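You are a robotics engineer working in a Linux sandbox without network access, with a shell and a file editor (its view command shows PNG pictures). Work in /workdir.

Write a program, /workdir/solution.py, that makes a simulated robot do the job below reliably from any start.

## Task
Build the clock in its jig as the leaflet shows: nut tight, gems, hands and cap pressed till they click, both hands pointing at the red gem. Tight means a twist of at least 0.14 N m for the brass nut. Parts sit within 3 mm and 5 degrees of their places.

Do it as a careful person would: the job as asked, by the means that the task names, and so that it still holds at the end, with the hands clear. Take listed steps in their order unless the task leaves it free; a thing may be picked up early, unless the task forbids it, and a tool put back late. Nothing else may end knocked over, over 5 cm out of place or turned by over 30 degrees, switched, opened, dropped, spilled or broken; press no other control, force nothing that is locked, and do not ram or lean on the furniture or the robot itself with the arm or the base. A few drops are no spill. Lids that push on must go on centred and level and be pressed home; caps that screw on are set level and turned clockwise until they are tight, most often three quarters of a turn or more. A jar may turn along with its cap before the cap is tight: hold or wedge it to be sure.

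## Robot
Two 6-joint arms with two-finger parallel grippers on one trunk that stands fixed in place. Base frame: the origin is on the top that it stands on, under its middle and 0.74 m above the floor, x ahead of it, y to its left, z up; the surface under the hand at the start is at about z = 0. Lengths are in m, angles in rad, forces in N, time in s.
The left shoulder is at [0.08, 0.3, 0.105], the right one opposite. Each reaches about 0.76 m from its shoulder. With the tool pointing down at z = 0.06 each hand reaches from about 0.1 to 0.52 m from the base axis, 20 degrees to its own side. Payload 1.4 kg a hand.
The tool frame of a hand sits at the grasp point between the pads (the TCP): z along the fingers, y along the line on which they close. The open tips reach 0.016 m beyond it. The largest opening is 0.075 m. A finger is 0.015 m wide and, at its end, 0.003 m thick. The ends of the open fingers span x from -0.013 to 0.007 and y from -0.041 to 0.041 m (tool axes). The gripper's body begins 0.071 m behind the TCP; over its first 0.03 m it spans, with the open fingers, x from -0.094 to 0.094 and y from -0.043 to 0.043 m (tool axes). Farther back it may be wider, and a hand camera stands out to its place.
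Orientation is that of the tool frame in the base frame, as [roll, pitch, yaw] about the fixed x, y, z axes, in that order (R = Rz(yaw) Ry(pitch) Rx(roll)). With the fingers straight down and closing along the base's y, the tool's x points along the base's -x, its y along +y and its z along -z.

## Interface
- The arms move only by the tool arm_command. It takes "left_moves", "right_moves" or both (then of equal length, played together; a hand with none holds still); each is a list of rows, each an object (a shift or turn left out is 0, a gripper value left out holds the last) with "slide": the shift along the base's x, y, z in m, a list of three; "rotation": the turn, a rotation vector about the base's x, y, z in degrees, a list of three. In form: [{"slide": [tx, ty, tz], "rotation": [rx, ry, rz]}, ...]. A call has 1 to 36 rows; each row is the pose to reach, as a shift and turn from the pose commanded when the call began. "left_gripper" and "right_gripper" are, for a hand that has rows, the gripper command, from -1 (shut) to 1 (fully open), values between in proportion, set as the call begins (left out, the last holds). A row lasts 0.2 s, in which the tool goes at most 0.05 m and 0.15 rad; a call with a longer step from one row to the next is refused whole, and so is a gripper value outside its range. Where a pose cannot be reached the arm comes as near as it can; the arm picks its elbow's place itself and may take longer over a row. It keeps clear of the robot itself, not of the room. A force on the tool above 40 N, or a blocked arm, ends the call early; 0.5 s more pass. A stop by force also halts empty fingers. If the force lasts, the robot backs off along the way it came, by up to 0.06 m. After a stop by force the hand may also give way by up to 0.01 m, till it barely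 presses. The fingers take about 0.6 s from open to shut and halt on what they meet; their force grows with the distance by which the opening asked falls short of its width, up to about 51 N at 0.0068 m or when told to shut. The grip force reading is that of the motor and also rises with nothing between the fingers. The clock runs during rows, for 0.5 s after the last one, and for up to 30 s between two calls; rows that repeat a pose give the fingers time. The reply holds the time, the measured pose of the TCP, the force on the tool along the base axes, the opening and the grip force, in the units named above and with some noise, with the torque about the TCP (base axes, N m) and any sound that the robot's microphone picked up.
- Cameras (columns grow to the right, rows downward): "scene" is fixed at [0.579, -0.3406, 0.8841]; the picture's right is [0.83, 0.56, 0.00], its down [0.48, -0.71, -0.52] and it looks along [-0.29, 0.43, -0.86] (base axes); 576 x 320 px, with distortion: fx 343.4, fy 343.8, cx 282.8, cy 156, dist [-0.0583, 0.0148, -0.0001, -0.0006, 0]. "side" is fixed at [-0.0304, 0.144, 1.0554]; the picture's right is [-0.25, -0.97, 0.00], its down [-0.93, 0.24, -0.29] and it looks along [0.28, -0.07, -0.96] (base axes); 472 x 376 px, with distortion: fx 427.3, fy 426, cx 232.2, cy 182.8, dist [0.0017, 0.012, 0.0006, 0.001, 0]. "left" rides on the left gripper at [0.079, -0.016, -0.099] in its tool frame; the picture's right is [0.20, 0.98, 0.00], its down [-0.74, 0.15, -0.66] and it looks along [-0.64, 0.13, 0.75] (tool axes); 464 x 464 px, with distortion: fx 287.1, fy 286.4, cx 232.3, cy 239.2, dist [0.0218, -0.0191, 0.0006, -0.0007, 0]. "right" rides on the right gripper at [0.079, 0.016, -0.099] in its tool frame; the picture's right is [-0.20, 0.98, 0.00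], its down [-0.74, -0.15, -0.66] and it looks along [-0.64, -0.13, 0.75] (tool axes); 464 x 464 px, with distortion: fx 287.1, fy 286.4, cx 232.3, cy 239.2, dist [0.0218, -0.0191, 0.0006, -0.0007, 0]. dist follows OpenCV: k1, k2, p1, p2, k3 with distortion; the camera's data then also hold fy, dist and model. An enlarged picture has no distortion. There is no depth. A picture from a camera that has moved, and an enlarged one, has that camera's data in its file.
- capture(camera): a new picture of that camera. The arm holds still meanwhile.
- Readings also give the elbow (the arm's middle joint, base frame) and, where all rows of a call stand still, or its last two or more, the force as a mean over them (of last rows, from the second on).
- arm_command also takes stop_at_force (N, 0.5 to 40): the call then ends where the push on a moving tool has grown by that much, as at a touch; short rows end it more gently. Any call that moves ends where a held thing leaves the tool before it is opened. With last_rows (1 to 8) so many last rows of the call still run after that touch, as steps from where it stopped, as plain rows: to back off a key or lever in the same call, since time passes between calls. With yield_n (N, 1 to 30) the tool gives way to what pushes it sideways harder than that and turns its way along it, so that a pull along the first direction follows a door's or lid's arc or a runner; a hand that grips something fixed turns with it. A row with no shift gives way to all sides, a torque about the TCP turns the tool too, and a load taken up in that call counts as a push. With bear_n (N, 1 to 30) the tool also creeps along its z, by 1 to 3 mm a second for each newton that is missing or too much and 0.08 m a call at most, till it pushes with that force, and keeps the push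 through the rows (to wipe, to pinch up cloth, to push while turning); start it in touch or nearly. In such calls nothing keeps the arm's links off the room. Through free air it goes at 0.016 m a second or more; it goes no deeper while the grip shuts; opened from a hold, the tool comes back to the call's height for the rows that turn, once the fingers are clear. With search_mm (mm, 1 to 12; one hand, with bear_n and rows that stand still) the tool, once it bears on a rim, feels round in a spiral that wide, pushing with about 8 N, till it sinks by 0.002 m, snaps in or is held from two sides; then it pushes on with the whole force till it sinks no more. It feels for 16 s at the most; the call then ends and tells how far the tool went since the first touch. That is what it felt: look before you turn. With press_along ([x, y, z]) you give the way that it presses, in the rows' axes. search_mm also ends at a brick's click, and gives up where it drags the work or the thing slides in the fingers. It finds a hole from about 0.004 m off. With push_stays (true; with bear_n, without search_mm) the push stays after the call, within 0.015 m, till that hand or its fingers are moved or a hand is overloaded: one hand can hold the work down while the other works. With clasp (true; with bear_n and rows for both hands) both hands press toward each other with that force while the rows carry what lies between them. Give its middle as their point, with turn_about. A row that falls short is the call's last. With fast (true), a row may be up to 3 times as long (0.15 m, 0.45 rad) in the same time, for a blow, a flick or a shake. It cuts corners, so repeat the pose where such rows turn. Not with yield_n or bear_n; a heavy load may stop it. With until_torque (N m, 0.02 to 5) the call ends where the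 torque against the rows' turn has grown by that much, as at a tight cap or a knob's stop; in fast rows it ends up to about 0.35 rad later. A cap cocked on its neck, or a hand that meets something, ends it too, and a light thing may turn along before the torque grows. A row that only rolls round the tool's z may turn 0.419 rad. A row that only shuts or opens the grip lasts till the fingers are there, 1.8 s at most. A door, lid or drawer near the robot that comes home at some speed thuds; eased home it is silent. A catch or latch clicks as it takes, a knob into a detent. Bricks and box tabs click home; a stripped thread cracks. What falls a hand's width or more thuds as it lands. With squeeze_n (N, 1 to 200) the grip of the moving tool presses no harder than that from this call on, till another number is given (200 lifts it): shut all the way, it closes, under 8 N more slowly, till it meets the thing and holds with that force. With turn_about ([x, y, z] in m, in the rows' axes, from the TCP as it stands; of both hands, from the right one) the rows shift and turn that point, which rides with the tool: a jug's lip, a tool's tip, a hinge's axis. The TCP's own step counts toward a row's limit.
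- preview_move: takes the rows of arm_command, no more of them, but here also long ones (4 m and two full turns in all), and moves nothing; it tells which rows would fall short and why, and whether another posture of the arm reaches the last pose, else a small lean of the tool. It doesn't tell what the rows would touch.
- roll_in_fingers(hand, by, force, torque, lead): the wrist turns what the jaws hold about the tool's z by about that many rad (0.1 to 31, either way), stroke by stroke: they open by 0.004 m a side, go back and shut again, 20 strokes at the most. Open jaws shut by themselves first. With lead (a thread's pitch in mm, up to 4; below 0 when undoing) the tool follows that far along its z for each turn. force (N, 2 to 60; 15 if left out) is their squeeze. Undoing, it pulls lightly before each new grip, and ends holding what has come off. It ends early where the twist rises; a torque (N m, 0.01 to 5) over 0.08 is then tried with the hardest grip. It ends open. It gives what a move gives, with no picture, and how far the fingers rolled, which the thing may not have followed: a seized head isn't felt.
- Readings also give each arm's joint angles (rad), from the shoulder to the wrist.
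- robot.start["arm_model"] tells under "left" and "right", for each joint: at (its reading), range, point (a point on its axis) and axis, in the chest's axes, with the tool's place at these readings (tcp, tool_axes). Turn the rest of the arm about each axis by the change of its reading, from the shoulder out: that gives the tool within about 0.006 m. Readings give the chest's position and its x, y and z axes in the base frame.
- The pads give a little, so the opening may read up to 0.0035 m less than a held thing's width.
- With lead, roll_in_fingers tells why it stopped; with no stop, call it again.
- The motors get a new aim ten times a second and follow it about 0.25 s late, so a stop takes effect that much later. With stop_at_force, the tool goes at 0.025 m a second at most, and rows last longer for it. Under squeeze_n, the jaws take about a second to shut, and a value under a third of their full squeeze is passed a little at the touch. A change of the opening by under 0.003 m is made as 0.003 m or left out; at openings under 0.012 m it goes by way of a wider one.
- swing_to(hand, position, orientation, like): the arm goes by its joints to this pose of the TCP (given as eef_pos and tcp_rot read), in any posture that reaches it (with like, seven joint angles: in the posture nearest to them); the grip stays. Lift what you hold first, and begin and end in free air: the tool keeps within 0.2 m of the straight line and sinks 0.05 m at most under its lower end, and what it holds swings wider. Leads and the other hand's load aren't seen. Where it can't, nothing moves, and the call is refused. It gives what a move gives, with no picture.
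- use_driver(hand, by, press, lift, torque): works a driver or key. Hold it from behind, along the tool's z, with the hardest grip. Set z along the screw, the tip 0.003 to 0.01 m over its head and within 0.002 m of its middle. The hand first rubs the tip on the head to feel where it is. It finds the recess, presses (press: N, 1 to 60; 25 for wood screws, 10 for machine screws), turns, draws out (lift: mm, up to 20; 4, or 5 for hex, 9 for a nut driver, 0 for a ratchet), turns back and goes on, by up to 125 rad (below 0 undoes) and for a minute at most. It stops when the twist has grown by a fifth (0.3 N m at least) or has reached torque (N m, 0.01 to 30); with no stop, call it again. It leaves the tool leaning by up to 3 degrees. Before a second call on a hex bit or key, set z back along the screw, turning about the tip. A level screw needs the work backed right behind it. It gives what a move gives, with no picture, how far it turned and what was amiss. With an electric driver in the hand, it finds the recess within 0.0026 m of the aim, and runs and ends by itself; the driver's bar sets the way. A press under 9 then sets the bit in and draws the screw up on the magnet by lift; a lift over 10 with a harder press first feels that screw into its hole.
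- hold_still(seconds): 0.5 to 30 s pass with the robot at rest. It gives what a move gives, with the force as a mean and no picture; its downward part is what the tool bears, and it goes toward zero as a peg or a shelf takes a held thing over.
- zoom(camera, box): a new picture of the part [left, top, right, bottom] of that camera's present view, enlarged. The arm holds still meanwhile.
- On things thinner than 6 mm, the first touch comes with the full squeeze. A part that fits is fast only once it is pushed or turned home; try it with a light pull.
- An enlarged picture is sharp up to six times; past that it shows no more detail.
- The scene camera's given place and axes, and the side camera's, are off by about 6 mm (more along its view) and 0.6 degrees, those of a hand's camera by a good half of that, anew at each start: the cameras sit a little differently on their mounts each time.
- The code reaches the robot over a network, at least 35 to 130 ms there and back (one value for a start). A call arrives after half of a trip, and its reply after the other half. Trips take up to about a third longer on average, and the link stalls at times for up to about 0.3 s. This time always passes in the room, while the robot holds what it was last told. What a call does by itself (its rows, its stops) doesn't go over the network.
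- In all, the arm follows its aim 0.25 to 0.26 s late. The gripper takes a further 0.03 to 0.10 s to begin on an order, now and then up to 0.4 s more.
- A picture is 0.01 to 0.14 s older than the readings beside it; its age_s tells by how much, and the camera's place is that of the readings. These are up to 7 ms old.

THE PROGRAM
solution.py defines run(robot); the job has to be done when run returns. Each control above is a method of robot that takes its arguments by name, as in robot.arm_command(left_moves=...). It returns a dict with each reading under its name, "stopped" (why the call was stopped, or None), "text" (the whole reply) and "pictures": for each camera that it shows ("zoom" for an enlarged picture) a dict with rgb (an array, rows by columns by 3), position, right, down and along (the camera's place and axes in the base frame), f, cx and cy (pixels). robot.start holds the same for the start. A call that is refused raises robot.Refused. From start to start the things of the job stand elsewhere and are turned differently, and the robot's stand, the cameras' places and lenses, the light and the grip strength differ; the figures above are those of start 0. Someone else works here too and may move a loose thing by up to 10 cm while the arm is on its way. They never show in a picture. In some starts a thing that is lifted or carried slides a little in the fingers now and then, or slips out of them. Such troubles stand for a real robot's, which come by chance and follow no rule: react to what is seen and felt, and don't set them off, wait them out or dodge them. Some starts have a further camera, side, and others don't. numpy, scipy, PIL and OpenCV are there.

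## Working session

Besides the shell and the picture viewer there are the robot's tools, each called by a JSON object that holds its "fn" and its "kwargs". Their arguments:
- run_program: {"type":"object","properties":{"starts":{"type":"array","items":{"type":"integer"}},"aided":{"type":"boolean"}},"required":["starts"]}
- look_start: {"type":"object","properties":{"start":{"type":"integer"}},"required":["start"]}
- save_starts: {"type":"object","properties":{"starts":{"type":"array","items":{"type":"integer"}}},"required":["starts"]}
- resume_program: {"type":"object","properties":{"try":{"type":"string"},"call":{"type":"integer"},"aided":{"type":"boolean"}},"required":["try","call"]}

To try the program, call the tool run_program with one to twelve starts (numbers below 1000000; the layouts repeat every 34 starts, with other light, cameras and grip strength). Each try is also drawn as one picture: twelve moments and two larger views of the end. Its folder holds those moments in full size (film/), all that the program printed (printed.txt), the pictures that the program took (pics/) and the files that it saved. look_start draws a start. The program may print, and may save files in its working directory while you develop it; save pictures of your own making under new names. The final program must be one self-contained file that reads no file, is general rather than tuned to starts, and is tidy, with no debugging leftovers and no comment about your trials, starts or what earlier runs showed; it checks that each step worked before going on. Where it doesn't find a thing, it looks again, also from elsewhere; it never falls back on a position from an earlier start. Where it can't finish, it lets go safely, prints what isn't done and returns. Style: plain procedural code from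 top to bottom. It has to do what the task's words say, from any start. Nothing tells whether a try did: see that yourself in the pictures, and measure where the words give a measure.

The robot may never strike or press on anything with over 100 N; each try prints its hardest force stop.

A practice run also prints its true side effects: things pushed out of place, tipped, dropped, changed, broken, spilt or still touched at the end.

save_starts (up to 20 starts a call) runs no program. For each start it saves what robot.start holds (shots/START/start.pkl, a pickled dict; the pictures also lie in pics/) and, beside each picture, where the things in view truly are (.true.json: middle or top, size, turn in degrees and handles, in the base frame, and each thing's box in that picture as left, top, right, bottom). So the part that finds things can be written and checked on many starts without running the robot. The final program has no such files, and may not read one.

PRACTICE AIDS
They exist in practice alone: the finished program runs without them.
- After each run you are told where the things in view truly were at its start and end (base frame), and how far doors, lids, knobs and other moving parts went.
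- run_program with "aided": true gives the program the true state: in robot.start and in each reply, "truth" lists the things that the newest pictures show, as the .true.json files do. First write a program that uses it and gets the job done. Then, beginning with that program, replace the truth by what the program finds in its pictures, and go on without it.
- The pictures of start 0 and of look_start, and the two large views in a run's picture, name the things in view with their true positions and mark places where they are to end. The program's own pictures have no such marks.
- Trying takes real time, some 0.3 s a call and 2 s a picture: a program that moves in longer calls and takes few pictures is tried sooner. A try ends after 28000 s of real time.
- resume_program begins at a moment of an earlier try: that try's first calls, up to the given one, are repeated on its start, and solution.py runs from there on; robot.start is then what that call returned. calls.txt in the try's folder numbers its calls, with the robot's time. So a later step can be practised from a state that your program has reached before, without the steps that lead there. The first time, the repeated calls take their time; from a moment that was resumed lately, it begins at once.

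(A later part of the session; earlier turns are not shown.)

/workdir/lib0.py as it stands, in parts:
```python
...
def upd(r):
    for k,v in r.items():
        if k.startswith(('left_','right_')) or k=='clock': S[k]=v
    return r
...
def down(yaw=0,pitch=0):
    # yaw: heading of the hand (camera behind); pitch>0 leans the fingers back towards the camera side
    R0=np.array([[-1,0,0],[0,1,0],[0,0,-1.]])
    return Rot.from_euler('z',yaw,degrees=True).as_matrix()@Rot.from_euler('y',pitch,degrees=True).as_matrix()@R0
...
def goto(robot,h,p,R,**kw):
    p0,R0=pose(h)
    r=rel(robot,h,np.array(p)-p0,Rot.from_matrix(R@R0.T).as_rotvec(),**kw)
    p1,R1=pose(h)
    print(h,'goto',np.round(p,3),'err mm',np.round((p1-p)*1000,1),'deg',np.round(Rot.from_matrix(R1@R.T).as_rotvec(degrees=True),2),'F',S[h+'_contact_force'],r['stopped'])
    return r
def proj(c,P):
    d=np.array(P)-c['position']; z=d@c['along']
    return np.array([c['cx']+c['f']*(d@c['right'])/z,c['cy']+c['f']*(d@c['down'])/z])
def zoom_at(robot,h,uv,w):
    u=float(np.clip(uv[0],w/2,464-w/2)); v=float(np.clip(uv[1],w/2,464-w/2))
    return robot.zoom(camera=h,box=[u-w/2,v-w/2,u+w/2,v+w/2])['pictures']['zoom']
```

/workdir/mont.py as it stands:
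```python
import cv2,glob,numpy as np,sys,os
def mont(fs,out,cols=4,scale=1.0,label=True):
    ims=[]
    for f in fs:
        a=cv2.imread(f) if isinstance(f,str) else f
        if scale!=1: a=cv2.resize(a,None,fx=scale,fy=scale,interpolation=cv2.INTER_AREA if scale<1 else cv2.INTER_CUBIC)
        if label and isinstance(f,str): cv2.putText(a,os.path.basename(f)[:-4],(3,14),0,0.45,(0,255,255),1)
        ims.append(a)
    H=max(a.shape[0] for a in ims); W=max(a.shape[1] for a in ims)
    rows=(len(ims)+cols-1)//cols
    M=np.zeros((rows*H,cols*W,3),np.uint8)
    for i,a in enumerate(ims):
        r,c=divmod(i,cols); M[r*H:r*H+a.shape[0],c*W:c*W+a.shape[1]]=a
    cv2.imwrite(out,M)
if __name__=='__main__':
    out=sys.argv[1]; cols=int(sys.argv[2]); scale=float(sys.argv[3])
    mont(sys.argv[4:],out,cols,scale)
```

{"fn": "run_program", "kwargs": {"starts": [0]}}

```text
start 0: the program ran to its end; ended at 33 s after 46 calls; force stops 0; side effects: none; picture: runs/004_start0/film.png
truly, at the start (base frame, m): clock movement middle [0.172, 0.071, 0.027], turned -88.0 degrees; rubber washer middle [0.422, -0.035, 0.02], turned -90.0 degrees; clock dial middle [0.325, 0.429, 0.032], turned -76.0 degrees; steel washer middle [0.422, -0.085, 0.019], turned -90.0 degrees; brass nut middle [0.422, -0.135, 0.022], turned -90.0 degrees; hour hand middle [0.482, -0.048, 0.022], turned 180.0 degrees; minute hand middle [0.482, -0.158, 0.022], turned -180.0 degrees; centre cap middle [0.407, -0.207, 0.014], turned -137.0 degrees; green gem middle [0.292, -0.085, 0.017], turned -90.0 degrees; pink gem middle [0.332, -0.125, 0.017], turned -90.0 degrees; blue gem middle [0.171, -0.041, 0.008], turned 39.0 degrees; green gem middle [0.365, -0.231, 0.008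], turned 16.0 degrees; pink gem middle [0.319, -0.276, 0.008], turned -114.0 degrees; blue gem middle [0.332, -0.085, 0.017], turned -90.0 degrees; green gem middle [0.252, -0.125, 0.017], turned -90.0 degrees; pink gem middle [0.292, -0.045, 0.017], turned -90.0 degrees
truly, at the end (base frame, m): clock movement middle [0.172, 0.071, 0.027], turned -88.0 degrees; rubber washer middle [0.422, -0.035, 0.02], turned -90.0 degrees; clock dial middle [0.325, 0.429, 0.032], turned -76.0 degrees; steel washer middle [0.422, -0.085, 0.019], turned -90.0 degrees; brass nut middle [0.422, -0.135, 0.022], turned -90.0 degrees; hour hand middle [0.482, -0.048, 0.022], turned 180.0 degrees; minute hand middle [0.482, -0.158, 0.022], turned -180.0 degrees; centre cap middle [0.407, -0.207, 0.014], turned -137.0 degrees; green gem middle [0.292, -0.085, 0.017], turned -90.0 degrees; pink gem middle [0.332, -0.125, 0.017], turned -90.0 degrees; blue gem middle [0.171, -0.041, 0.008], turned 39.0 degrees; green gem middle [0.365, -0.231, 0.008], turned 16.0 degrees; pink gem middle [0.319, -0.276, 0.008], turned -114.0 degrees; blue gem middle [0.332, -0.085, 0.017], turned -90.0 degrees; green gem middle [0.252, -0.125, 0.017], turned -90.0 degrees; pink gem middle [0.292, -0.045, 0.017], turned -90.0 degrees
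left goto [0.4 0.3 0.2] err mm [  4.6  -3.8 -45.6] deg [-0.6  -2.12  0.48] F [-2.7, 0.0, -1.9] None
left goto [0.38 0.15 0.22] err mm [-6.1  2.7  0.4] deg [ 0.2   2.57 -1.07] F [0.5, -1.3, 0.1] None
left goto [0.38 0.15 0.3 ] err mm [ 7.5 -6.3 -6.3] deg [-0.94 -3.41  0.07] F [-1.6, 1.1, -1.7] None
left goto [0.33 0.13 0.15] err mm [-9.5  7.1 -3.2] deg [ 1.93  1.71 -0.35] F [0.1, 0.9, 1.0] None
left goto [0.33 0.13 0.1 ] err mm [0.5 1.1 2.5] deg [0.02 0.4  0.21] F [-0.2, 0.0, 0.3] None
left goto [0.33 0.43 0.15] err mm [ 1.1 -0.4 -2.1] deg [ 0.09 -0.11  1.29] F [-2.8, -1.8, -0.8] None
left goto [0.36 0.43 0.12] err mm [-17.6  -0.4  18.6] deg [ -0.66 -20.18  -0.22] F [-2.3, 0.1, -0.5] None
left goto [0.36 0.43 0.12] err mm [-17.6  -0.4  18.5] deg [ -0.53 -20.13  -0.19] F [0.1, 1.3, 0.8] None
left goto [0.36 0.43 0.12] err mm [-17.5  -0.7  16.9] deg [ -0.64 -19.78  -0.16] F [-1.9, -0.2, -1.3] None
left goto [0.36 0.43 0.12] err mm [-17.5  -0.9  16.8] deg [ -0.53 -19.78  -0.19] F [-1.2, -0.1, 1.3] None
left goto [0.36 0.43 0.12] err mm [-16.8  -1.2  15.2] deg [ -0.31 -19.33  -0.6 ] F [-0.5, -0.2, 0.9] None
[0.001, 0, 0] [ 0.4  0.1 -1.4] 15.2
[0.001, 0, 0] [1.  0.2 0. ] 16.1
[0.001, 0, 0] [ 1.2 -0.5 -0.7] 17.1
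[0.001, 0, 0] [ 1.9  1.  -0.6] 18.1
[-0.001, 0, 0] [-0.2  0.2  0.2] 19.1
[-0.001, 0, 0] [-1.9  0.1 -0.9] 20.0
[-0.001, 0, 0] [-0.9  0.   0.4] 21.0
[-0.001, 0, 0] [-2.  -0.9 -0.5] 22.0
[-0.001, 0, 0] [-0.6 -0.2  0.8] 22.9
[-0.001, 0, 0] [-0.3  0.1  0.5] 23.9
[0, 0.001, 0] [-1.3  0.4 -0.5] 24.9
[0, 0.001, 0] [0.9 0.7 0.7] 25.8
[0, 0.001, 0] [-0.7  0.7  0. ] 26.8
[0, 0.001, 0] [0.2 1.  0.4] 27.8
[0, -0.001, 0] [ 0.4 -0.7 -0.2] 28.8
[0, -0.001, 0] [ 0.4 -0.4  0.2] 29.7
[0, -0.001, 0] [-0.1  0.   0. ] 30.7
[0, -0.001, 0] [ 0.2 -1.4  0. ] 31.7
[0, -0.001, 0] [-0.6 -0.8 -0.5] 32.6
```

```bash
cd /workdir; ls runs/004_start0/pics/*.png | tr '\n' ' '; python3 mont.py v/a.png 4 1 $(ls runs/004_start0/pics/*.png | grep -v 000_ | head -16)
```

```text
runs/004_start0/pics/000_left.png runs/004_start0/pics/000_right.png runs/004_start0/pics/000_scene.png runs/004_start0/pics/000_side.png runs/004_start0/pics/003_left.png runs/004_start0/pics/005_left.png runs/004_start0/pics/006_zoom.png runs/004_start0/pics/007_zoom.png runs/004_start0/pics/008_zoom.png runs/004_start0/pics/009_zoom.png runs/004_start0/pics/010_zoom.png runs/004_start0/pics/011_zoom.png runs/004_start0/pics/012_zoom.png runs/004_start0/pics/013_zoom.png runs/004_start0/pics/014_zoom.png runs/004_start0/pics/017_left.png runs/004_start0/pics/019_left.png runs/004_start0/pics/021_left.png runs/004_start0/pics/023_left.png runs/004_start0/pics/024_zoom.png 
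```

View /workdir/v/a.png

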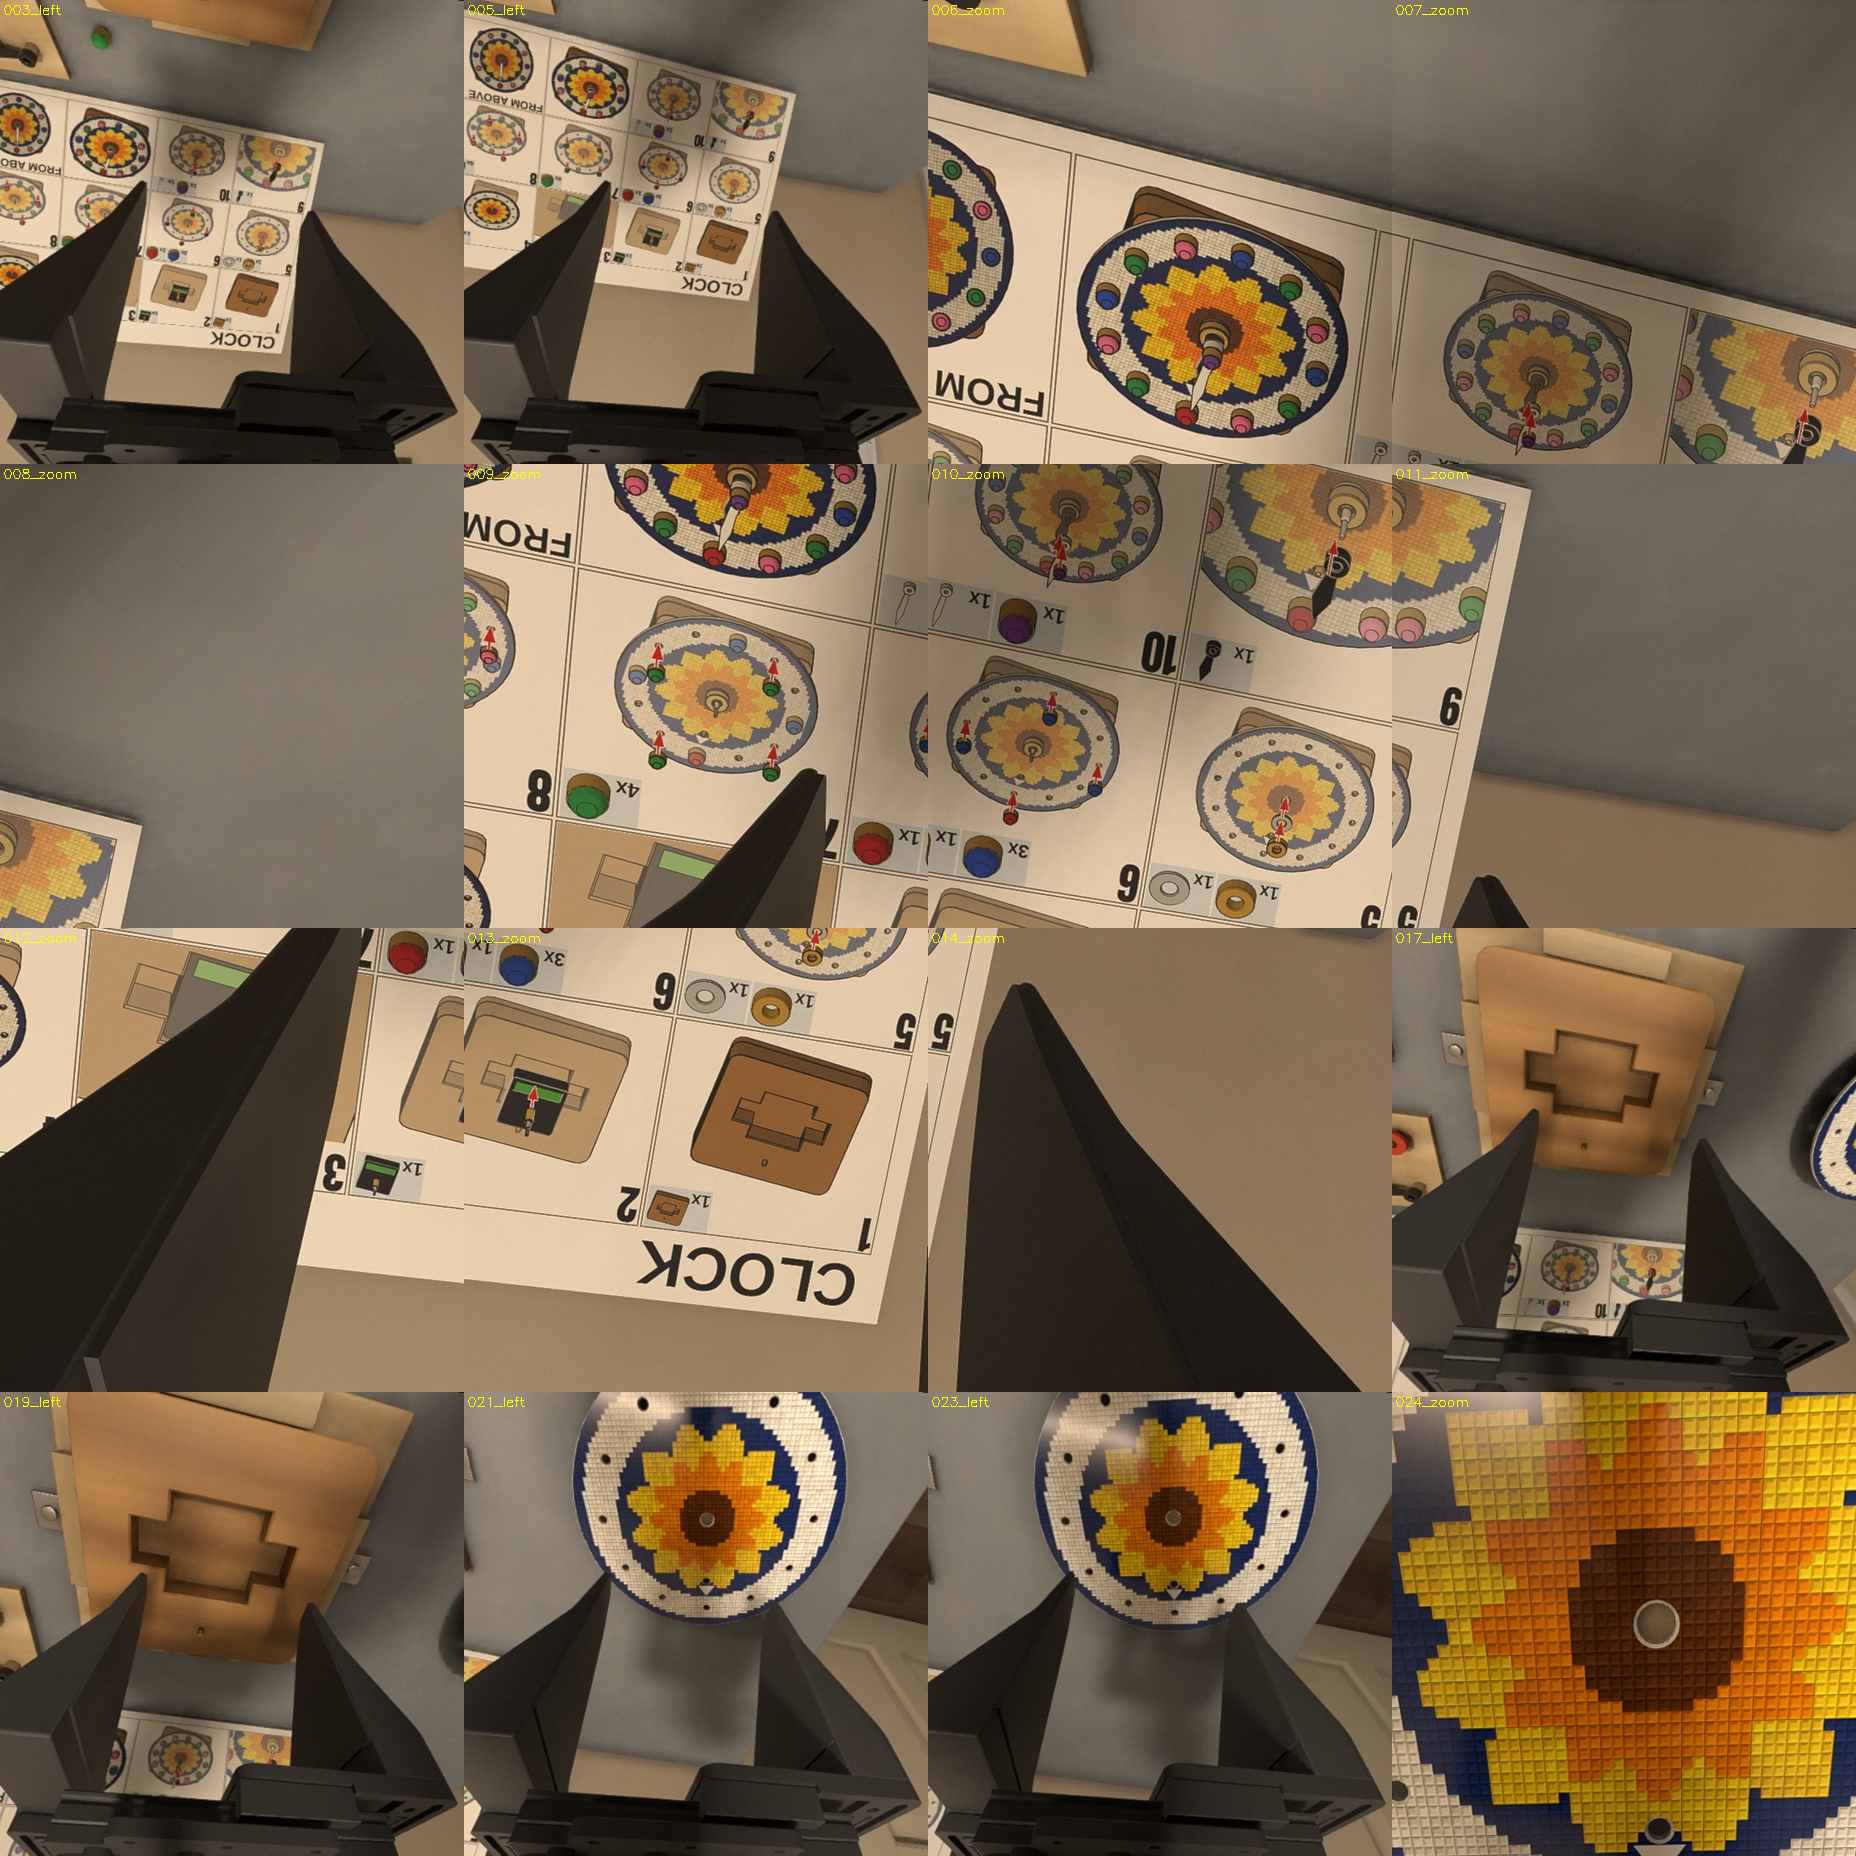

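```bash
cd /workdir; cat > tab2.py <<'E'
import json,glob,sys,collections
C=collections.Counter()
for s in range(34):
    T={}
    for f in glob.glob(f'shots/{s}/pics/*.true.json'):
        for t in json.load(open(f))['things']:
            T[(t['name'],tuple(t['centre']))]=t
    for t in T.values():
        if 'gem' in t['name'] or 'cap' in t['name']:
            C[(t['name'].split()[1],t['tilt'],t['centre'][2],tuple(t['foot_top_z']))]+=1
        elif t['name'] not in ('clock movement','rubber washer','clock dial','steel washer','brass nut','hour hand','minute hand'): print(s,t)
    if s in (14,25,16): print(s,[(t['name'],t['centre'],t['tilt'],t['yaw']) for t in T.values() if 'gem' in t['name'] or 'cap' in t['name']])
for k,v in sorted(C.items()): print(k,v)
E
python3 tab2.py
```

```text
14 [('centre cap', [0.382, -0.187, 0.006], 0, 75.0), ('green gem', [0.292, -0.085, 0.017], 0, -90.0), ('pink gem', [0.332, -0.125, 0.017], 0, -90.0), ('blue gem', [0.098, 0.053, 0.008], 31, 115.0), ('green gem', [0.202, -0.137, 0.008], 31, -21.0), ('pink gem', [0.212, -0.187, 0.009], 134, -162.0), ('blue gem', [0.38, -0.066, 0.009], 180, 88.0), ('green gem', [0.11, -0.017, 0.009], 0, 35.0), ('pink gem', [0.199, 0.007, 0.009], 0, 94.0)]
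16 [('centre cap', [0.385, -0.213, 0.006], 0, -88.0), ('green gem', [0.292, -0.035, 0.017], 0, -90.0), ('pink gem', [0.332, -0.075, 0.017], 0, -90.0), ('blue gem', [0.227, 0.073, 0.008], 118, 82.0), ('green gem', [0.186, -0.149, 0.008], 31, 107.0), ('pink gem', [0.243, -0.2, 0.008], 31, -24.0), ('blue gem', [0.332, -0.035, 0.017], 0, -90.0), ('green gem', [0.087, -0.004, 0.009], 0, 113.0), ('pink gem', [0.239, 0.057, 0.008], 90, 171.0)]
25 [('centre cap', [0.395, -0.174, 0.006], 0, 134.0), ('green gem', [0.292, 0.015, 0.017], 0, -90.0), ('pink gem', [0.23, -0.141, 0.008], 31, 114.0), ('blue gem', [0.252, 0.055, 0.017], 0, -90.0), ('green gem', [0.384, -0.072, 0.008], 119, 107.0), ('pink gem', [0.243, -0.124, 0.008], 90, 25.0), ('blue gem', [0.332, 0.015, 0.017], 0, -90.0), ('green gem', [0.273, -0.128, 0.008], 90, -6.0), ('pink gem', [0.051, 0.133, 0.009], 0, -78.0)]
('cap', 0, 0.006, (0.0, 0.012)) 21
('cap', 0, 0.014, (0.008, 0.02)) 7
('cap', 0, 0.024, (0.018, 0.03)) 2
('cap', 125, 0.006, (-0.004, 0.017)) 2
('gem', 0, 0.009, (0.0, 0.017)) 64
('gem', 0, 0.017, (0.008, 0.026)) 107
('gem', 31, 0.008, (-0.005, 0.021)) 34
('gem', 31, 0.008, (-0.004, 0.02)) 57
('gem', 90, 0.008, (-0.003, 0.019)) 4
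('gem', 90, 0.008, (-0.001, 0.017)) 2
('gem', 116, 0.008, (-0.004, 0.02)) 1
('gem', 118, 0.008, (-0.005, 0.022)) 1
('gem', 119, 0.008, (-0.005, 0.022)) 1
('gem', 134, 0.009, (-0.003, 0.021)) 1
('gem', 180, 0.009, (0.0, 0.017)) 2
```

```bash
cd /workdir; cat lib0.py > solution.py; cat >> solution.py <<'E'
def look(robot,h,P,w=78):
    c=robot.capture(camera=h)['pictures'][h]
    for p in P: zoom_at(robot,h,proj(c,p),w)
def run(robot):
    upd(robot.start)
    h='right'
    goto(robot,h,[0.25,-0.15,0.13],down(40,0))
    goto(robot,h,[0.25,-0.14,0.06],down(40,0))
    look(robot,h,[[0.23,-0.141,0.008],[0.243,-0.124,0.008],[0.273,-0.128,0.008]])
    goto(robot,h,[0.225,-0.165,0.05],down(60,-40))
    look(robot,h,[[0.23,-0.141,0.008],[0.243,-0.124,0.008],[0.273,-0.128,0.008]])
    goto(robot,h,[0.35,-0.12,0.07],down(40,-40))
    goto(robot,h,[0.37,-0.09,0.05],down(40,-40))
    look(robot,h,[[0.384,-0.072,0.008],[0.417,-0.049,0.02],[0.414,0.001,0.02],[0.412,0.051,0.02],[0.478,-0.05,0.02],[0.472,0.05,0.02]])
    goto(robot,h,[0.37,-0.18,0.05],down(10,-30))
    look(robot,h,[[0.395,-0.174,0.006]])
    goto(robot,h,[0.37,-0.18,0.13],down(10,-30))
    goto(robot,h,[0.29,0.0,0.10],down(50,-50))
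    goto(robot,h,[0.28,0.0,0.05],down(50,-50))
    look(robot,h,[[0.292,0.015,0.017]])
    goto(robot,h,[0.28,0.0,0.15],down(50,-50))
    h='left'
    goto(robot,h,[0.25,0.42,0.13],down(30,0))
    goto(robot,h,[0.19,0.42,0.08],down(30,-30))
    look(robot,h,[[0.215,0.437,0.035]],w=120)
    goto(robot,h,[0.25,0.42,0.13],down(30,-40))
    goto(robot,h,[0.27,0.44,0.07],down(30,-70))
    look(robot,h,[[0.385,0.483,0.02]],w=200)
    goto(robot,h,[0.27,0.42,0.15],down(30,-60))
    goto(robot,h,[0.32,0.22,0.13],down(-20,0))
    for yaw in (0,-90):
        goto(robot,h,[0.32,0.22,0.13],down(yaw,0))
        goto(robot,'right',[0.25,0.0,0.14],down(65,-50))
        robot.capture(camera='right')
        robot.capture(camera='side')
        for cam in ('side','scene'):
            c=robot.capture(camera=cam)['pictures'][cam]
            u,v=proj(c,[0.32,0.22,0.2]); robot.zoom(camera=cam,box=[u-80,v-70,u+80,v+70])
E
```

```text
(no output)
```

{"fn": "run_program", "kwargs": {"starts": [25]}}

```text
start 25: the program ran to its end; ended at 36 s after 55 calls; force stops 0; side effects: none; picture: runs/005_start25/film.png
truly, at the start (base frame, m): clock movement middle [0.215, 0.437, 0.027], turned -13.0 degrees; rubber washer middle [0.412, 0.051, 0.02], turned -87.0 degrees; clock dial middle [0.385, 0.483, 0.032], turned -85.0 degrees; steel washer middle [0.414, 0.001, 0.019], turned -87.0 degrees; brass nut middle [0.417, -0.049, 0.022], turned -87.0 degrees; hour hand middle [0.472, 0.041, 0.022], turned -177.0 degrees; minute hand middle [0.478, -0.069, 0.022], turned -177.0 degrees; centre cap middle [0.395, -0.174, 0.006], turned 134.0 degrees; green gem middle [0.292, 0.015, 0.017], turned -90.0 degrees; pink gem middle [0.23, -0.141, 0.008], turned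 114.0 degrees; blue gem middle [0.252, 0.055, 0.017], turned -90.0 degrees; green gem middle [0.384, -0.072, 0.008], turned 107.0 degrees; pink gem middle [0.243, -0.124, 0.008], turned 25.0 degrees; blue gem middle [0.332, 0.015, 0.017], turned -90.0 degrees; green gem middle [0.273, -0.128, 0.008], turned -6.0 degrees; pink gem middle [0.051, 0.133, 0.009], turned -78.0 degrees
truly, at the end (base frame, m): clock movement middle [0.215, 0.437, 0.027], turned -13.0 degrees; rubber washer middle [0.412, 0.051, 0.02], turned -87.0 degrees; clock dial middle [0.385, 0.483, 0.032], turned -85.0 degrees; steel washer middle [0.414, 0.001, 0.019], turned -87.0 degrees; brass nut middle [0.417, -0.049, 0.022], turned -87.0 degrees; hour hand middle [0.472, 0.041, 0.022], turned -177.0 degrees; minute hand middle [0.478, -0.069, 0.022], turned -177.0 degrees; centre cap middle [0.395, -0.174, 0.006], turned 134.0 degrees; green gem middle [0.292, 0.015, 0.017], turned -90.0 degrees; pink gem middle [0.23, -0.141, 0.008], turned 114.0 degrees; blue gem middle [0.252, 0.055, 0.017], turned -90.0 degrees; green gem middle [0.384, -0.072, 0.008], turned 107.0 degrees; pink gem middle [0.243, -0.124, 0.008], turned 25.0 degrees; blue gem middle [0.332, 0.015, 0.017], turned -90.0 degrees; green gem middle [0.273, -0.128, 0.008], turned -6.0 degrees; pink gem middle [0.051, 0.133, 0.009], turned -78.0 degrees
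right goto [ 0.25 -0.15  0.13] err mm [-0.5 -2.2  0.4] deg [ 0.12  0.62 -0.49] F [1.2, 1.5, 1.1] None
right goto [ 0.25 -0.14  0.06] err mm [ 1.3 -0.7  3.1] deg [ 0.26 -0.16  0.83] F [0.7, -0.9, 1.1] None
right goto [ 0.225 -0.165  0.05 ] err mm [-1.5 -0.3 -4.7] deg [-0.78  0.28 -1.54] F [0.1, 1.2, 1.2] None
right goto [ 0.35 -0.12  0.07] err mm [-3.1  2.5 -0.1] deg [ 0.19 -0.66  1.84] F [-0.4, -1.6, -1.1] None
right goto [ 0.37 -0.09  0.05] err mm [-0.5 -1.7  0.3] deg [ 0.18  0.38 -0.17] F [-2.4, -0.5, -0.2] None
right goto [ 0.37 -0.18  0.05] err mm [4.7 5.4 1.1] deg [ 0.25 -0.97  0.57] F [-2.6, -0.4, -0.8] None
right goto [ 0.37 -0.18  0.13] err mm [ 2.8 -0.4 -0.7] deg [ 0.08 -0.3  -0.61] F [-0.1, 0.0, -1.8] None
right goto [0.29 0.   0.1 ] err mm [-1.4 -4.7 -0.2] deg [-1.23  0.73 -1.38] F [0.4, -0.6, 1.2] None
right goto [0.28 0.   0.05] err mm [ 0.1 -1.3 -0.7] deg [-0.15  0.15  0.02] F [-0.4, -0.1, 1.4] None
right goto [0.28 0.   0.15] err mm [-1.8  4.2  2.1] deg [ 1.29 -0.99  0.7 ] F [0.1, 0.4, -1.3] None
left goto [0.25 0.42 0.13] err mm [-0.7 -2.1  0.9] deg [-0.18  0.49  0.69] F [1.6, 1.6, 1.7] None
left goto [0.19 0.42 0.08] err mm [10.  -0.8  7.9] deg [-3.01  5.38  0.1 ] F [0.8, 0.1, 0.4] None
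left goto [0.25 0.42 0.13] err mm [ 1.4  0.4 -3.1] deg [ 0.13  0.08 -1.07] F [0.1, 1.3, -0.8] None
left goto [0.27 0.44 0.07] err mm [-2.2  1.5  0.5] deg [0.02 0.39 0.45] F [-0.6, -0.8, 1.6] None
left goto [0.27 0.42 0.15] err mm [6.2 2.1 5.8] deg [ 1.1  -2.13 -0.7 ] F [-0.6, 1.0, -1.7] None
left goto [0.32 0.22 0.13] err mm [-1.4 -1.9 -4.3] deg [1.12 0.15 1.23] F [-1.9, 0.8, -0.6] None
left goto [0.32 0.22 0.13] err mm [ 0.5  0.8 -0.4] deg [ 0.04  0.63 -1.52] F [1.0, 0.4, -0.2] None
right goto [0.25 0.   0.14] err mm [ 3.  -0.4  0.6] deg [-0.11 -0.01 -1.04] F [0.9, 2.0, 0.1] None
left goto [0.32 0.22 0.13] err mm [-3.2  0.   1.2] deg [0.22 0.78 1.39] F [1.5, -0.8, 0.8] None
right goto [0.25 0.   0.14] err mm [0.4 1.1 0.3] deg [-0.11 -0.01 -0.18] F [1.4, 0.5, 0.4] None
```

```bash
cd /workdir; ls runs/005_start25/pics/*.png | xargs -n1 basename | tr '\n' ' '; python3 mont.py v/a.png 4 1 $(ls runs/005_start25/pics/*.png | grep -v 000_ | head -16); python3 mont.py v/b.png 4 1 $(ls runs/005_start25/pics/*.png | grep -v 000_ | tail -n +17)
```

```text
000_left.png 000_right.png 000_scene.png 000_side.png 003_right.png 004_zoom.png 005_zoom.png 006_zoom.png 009_right.png 010_zoom.png 011_zoom.png 012_zoom.png 015_right.png 016_zoom.png 017_zoom.png 018_zoom.png 019_zoom.png 020_zoom.png 021_zoom.png 024_right.png 025_zoom.png 029_right.png 030_zoom.png 035_left.png 036_zoom.png 040_left.png 041_zoom.png 047_right.png 048_side.png 049_side.png 050_zoom.png 051_scene.png 052_zoom.png 055_right.png 056_side.png 057_side.png 058_zoom.png 059_scene.png 060_zoom.png 
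```

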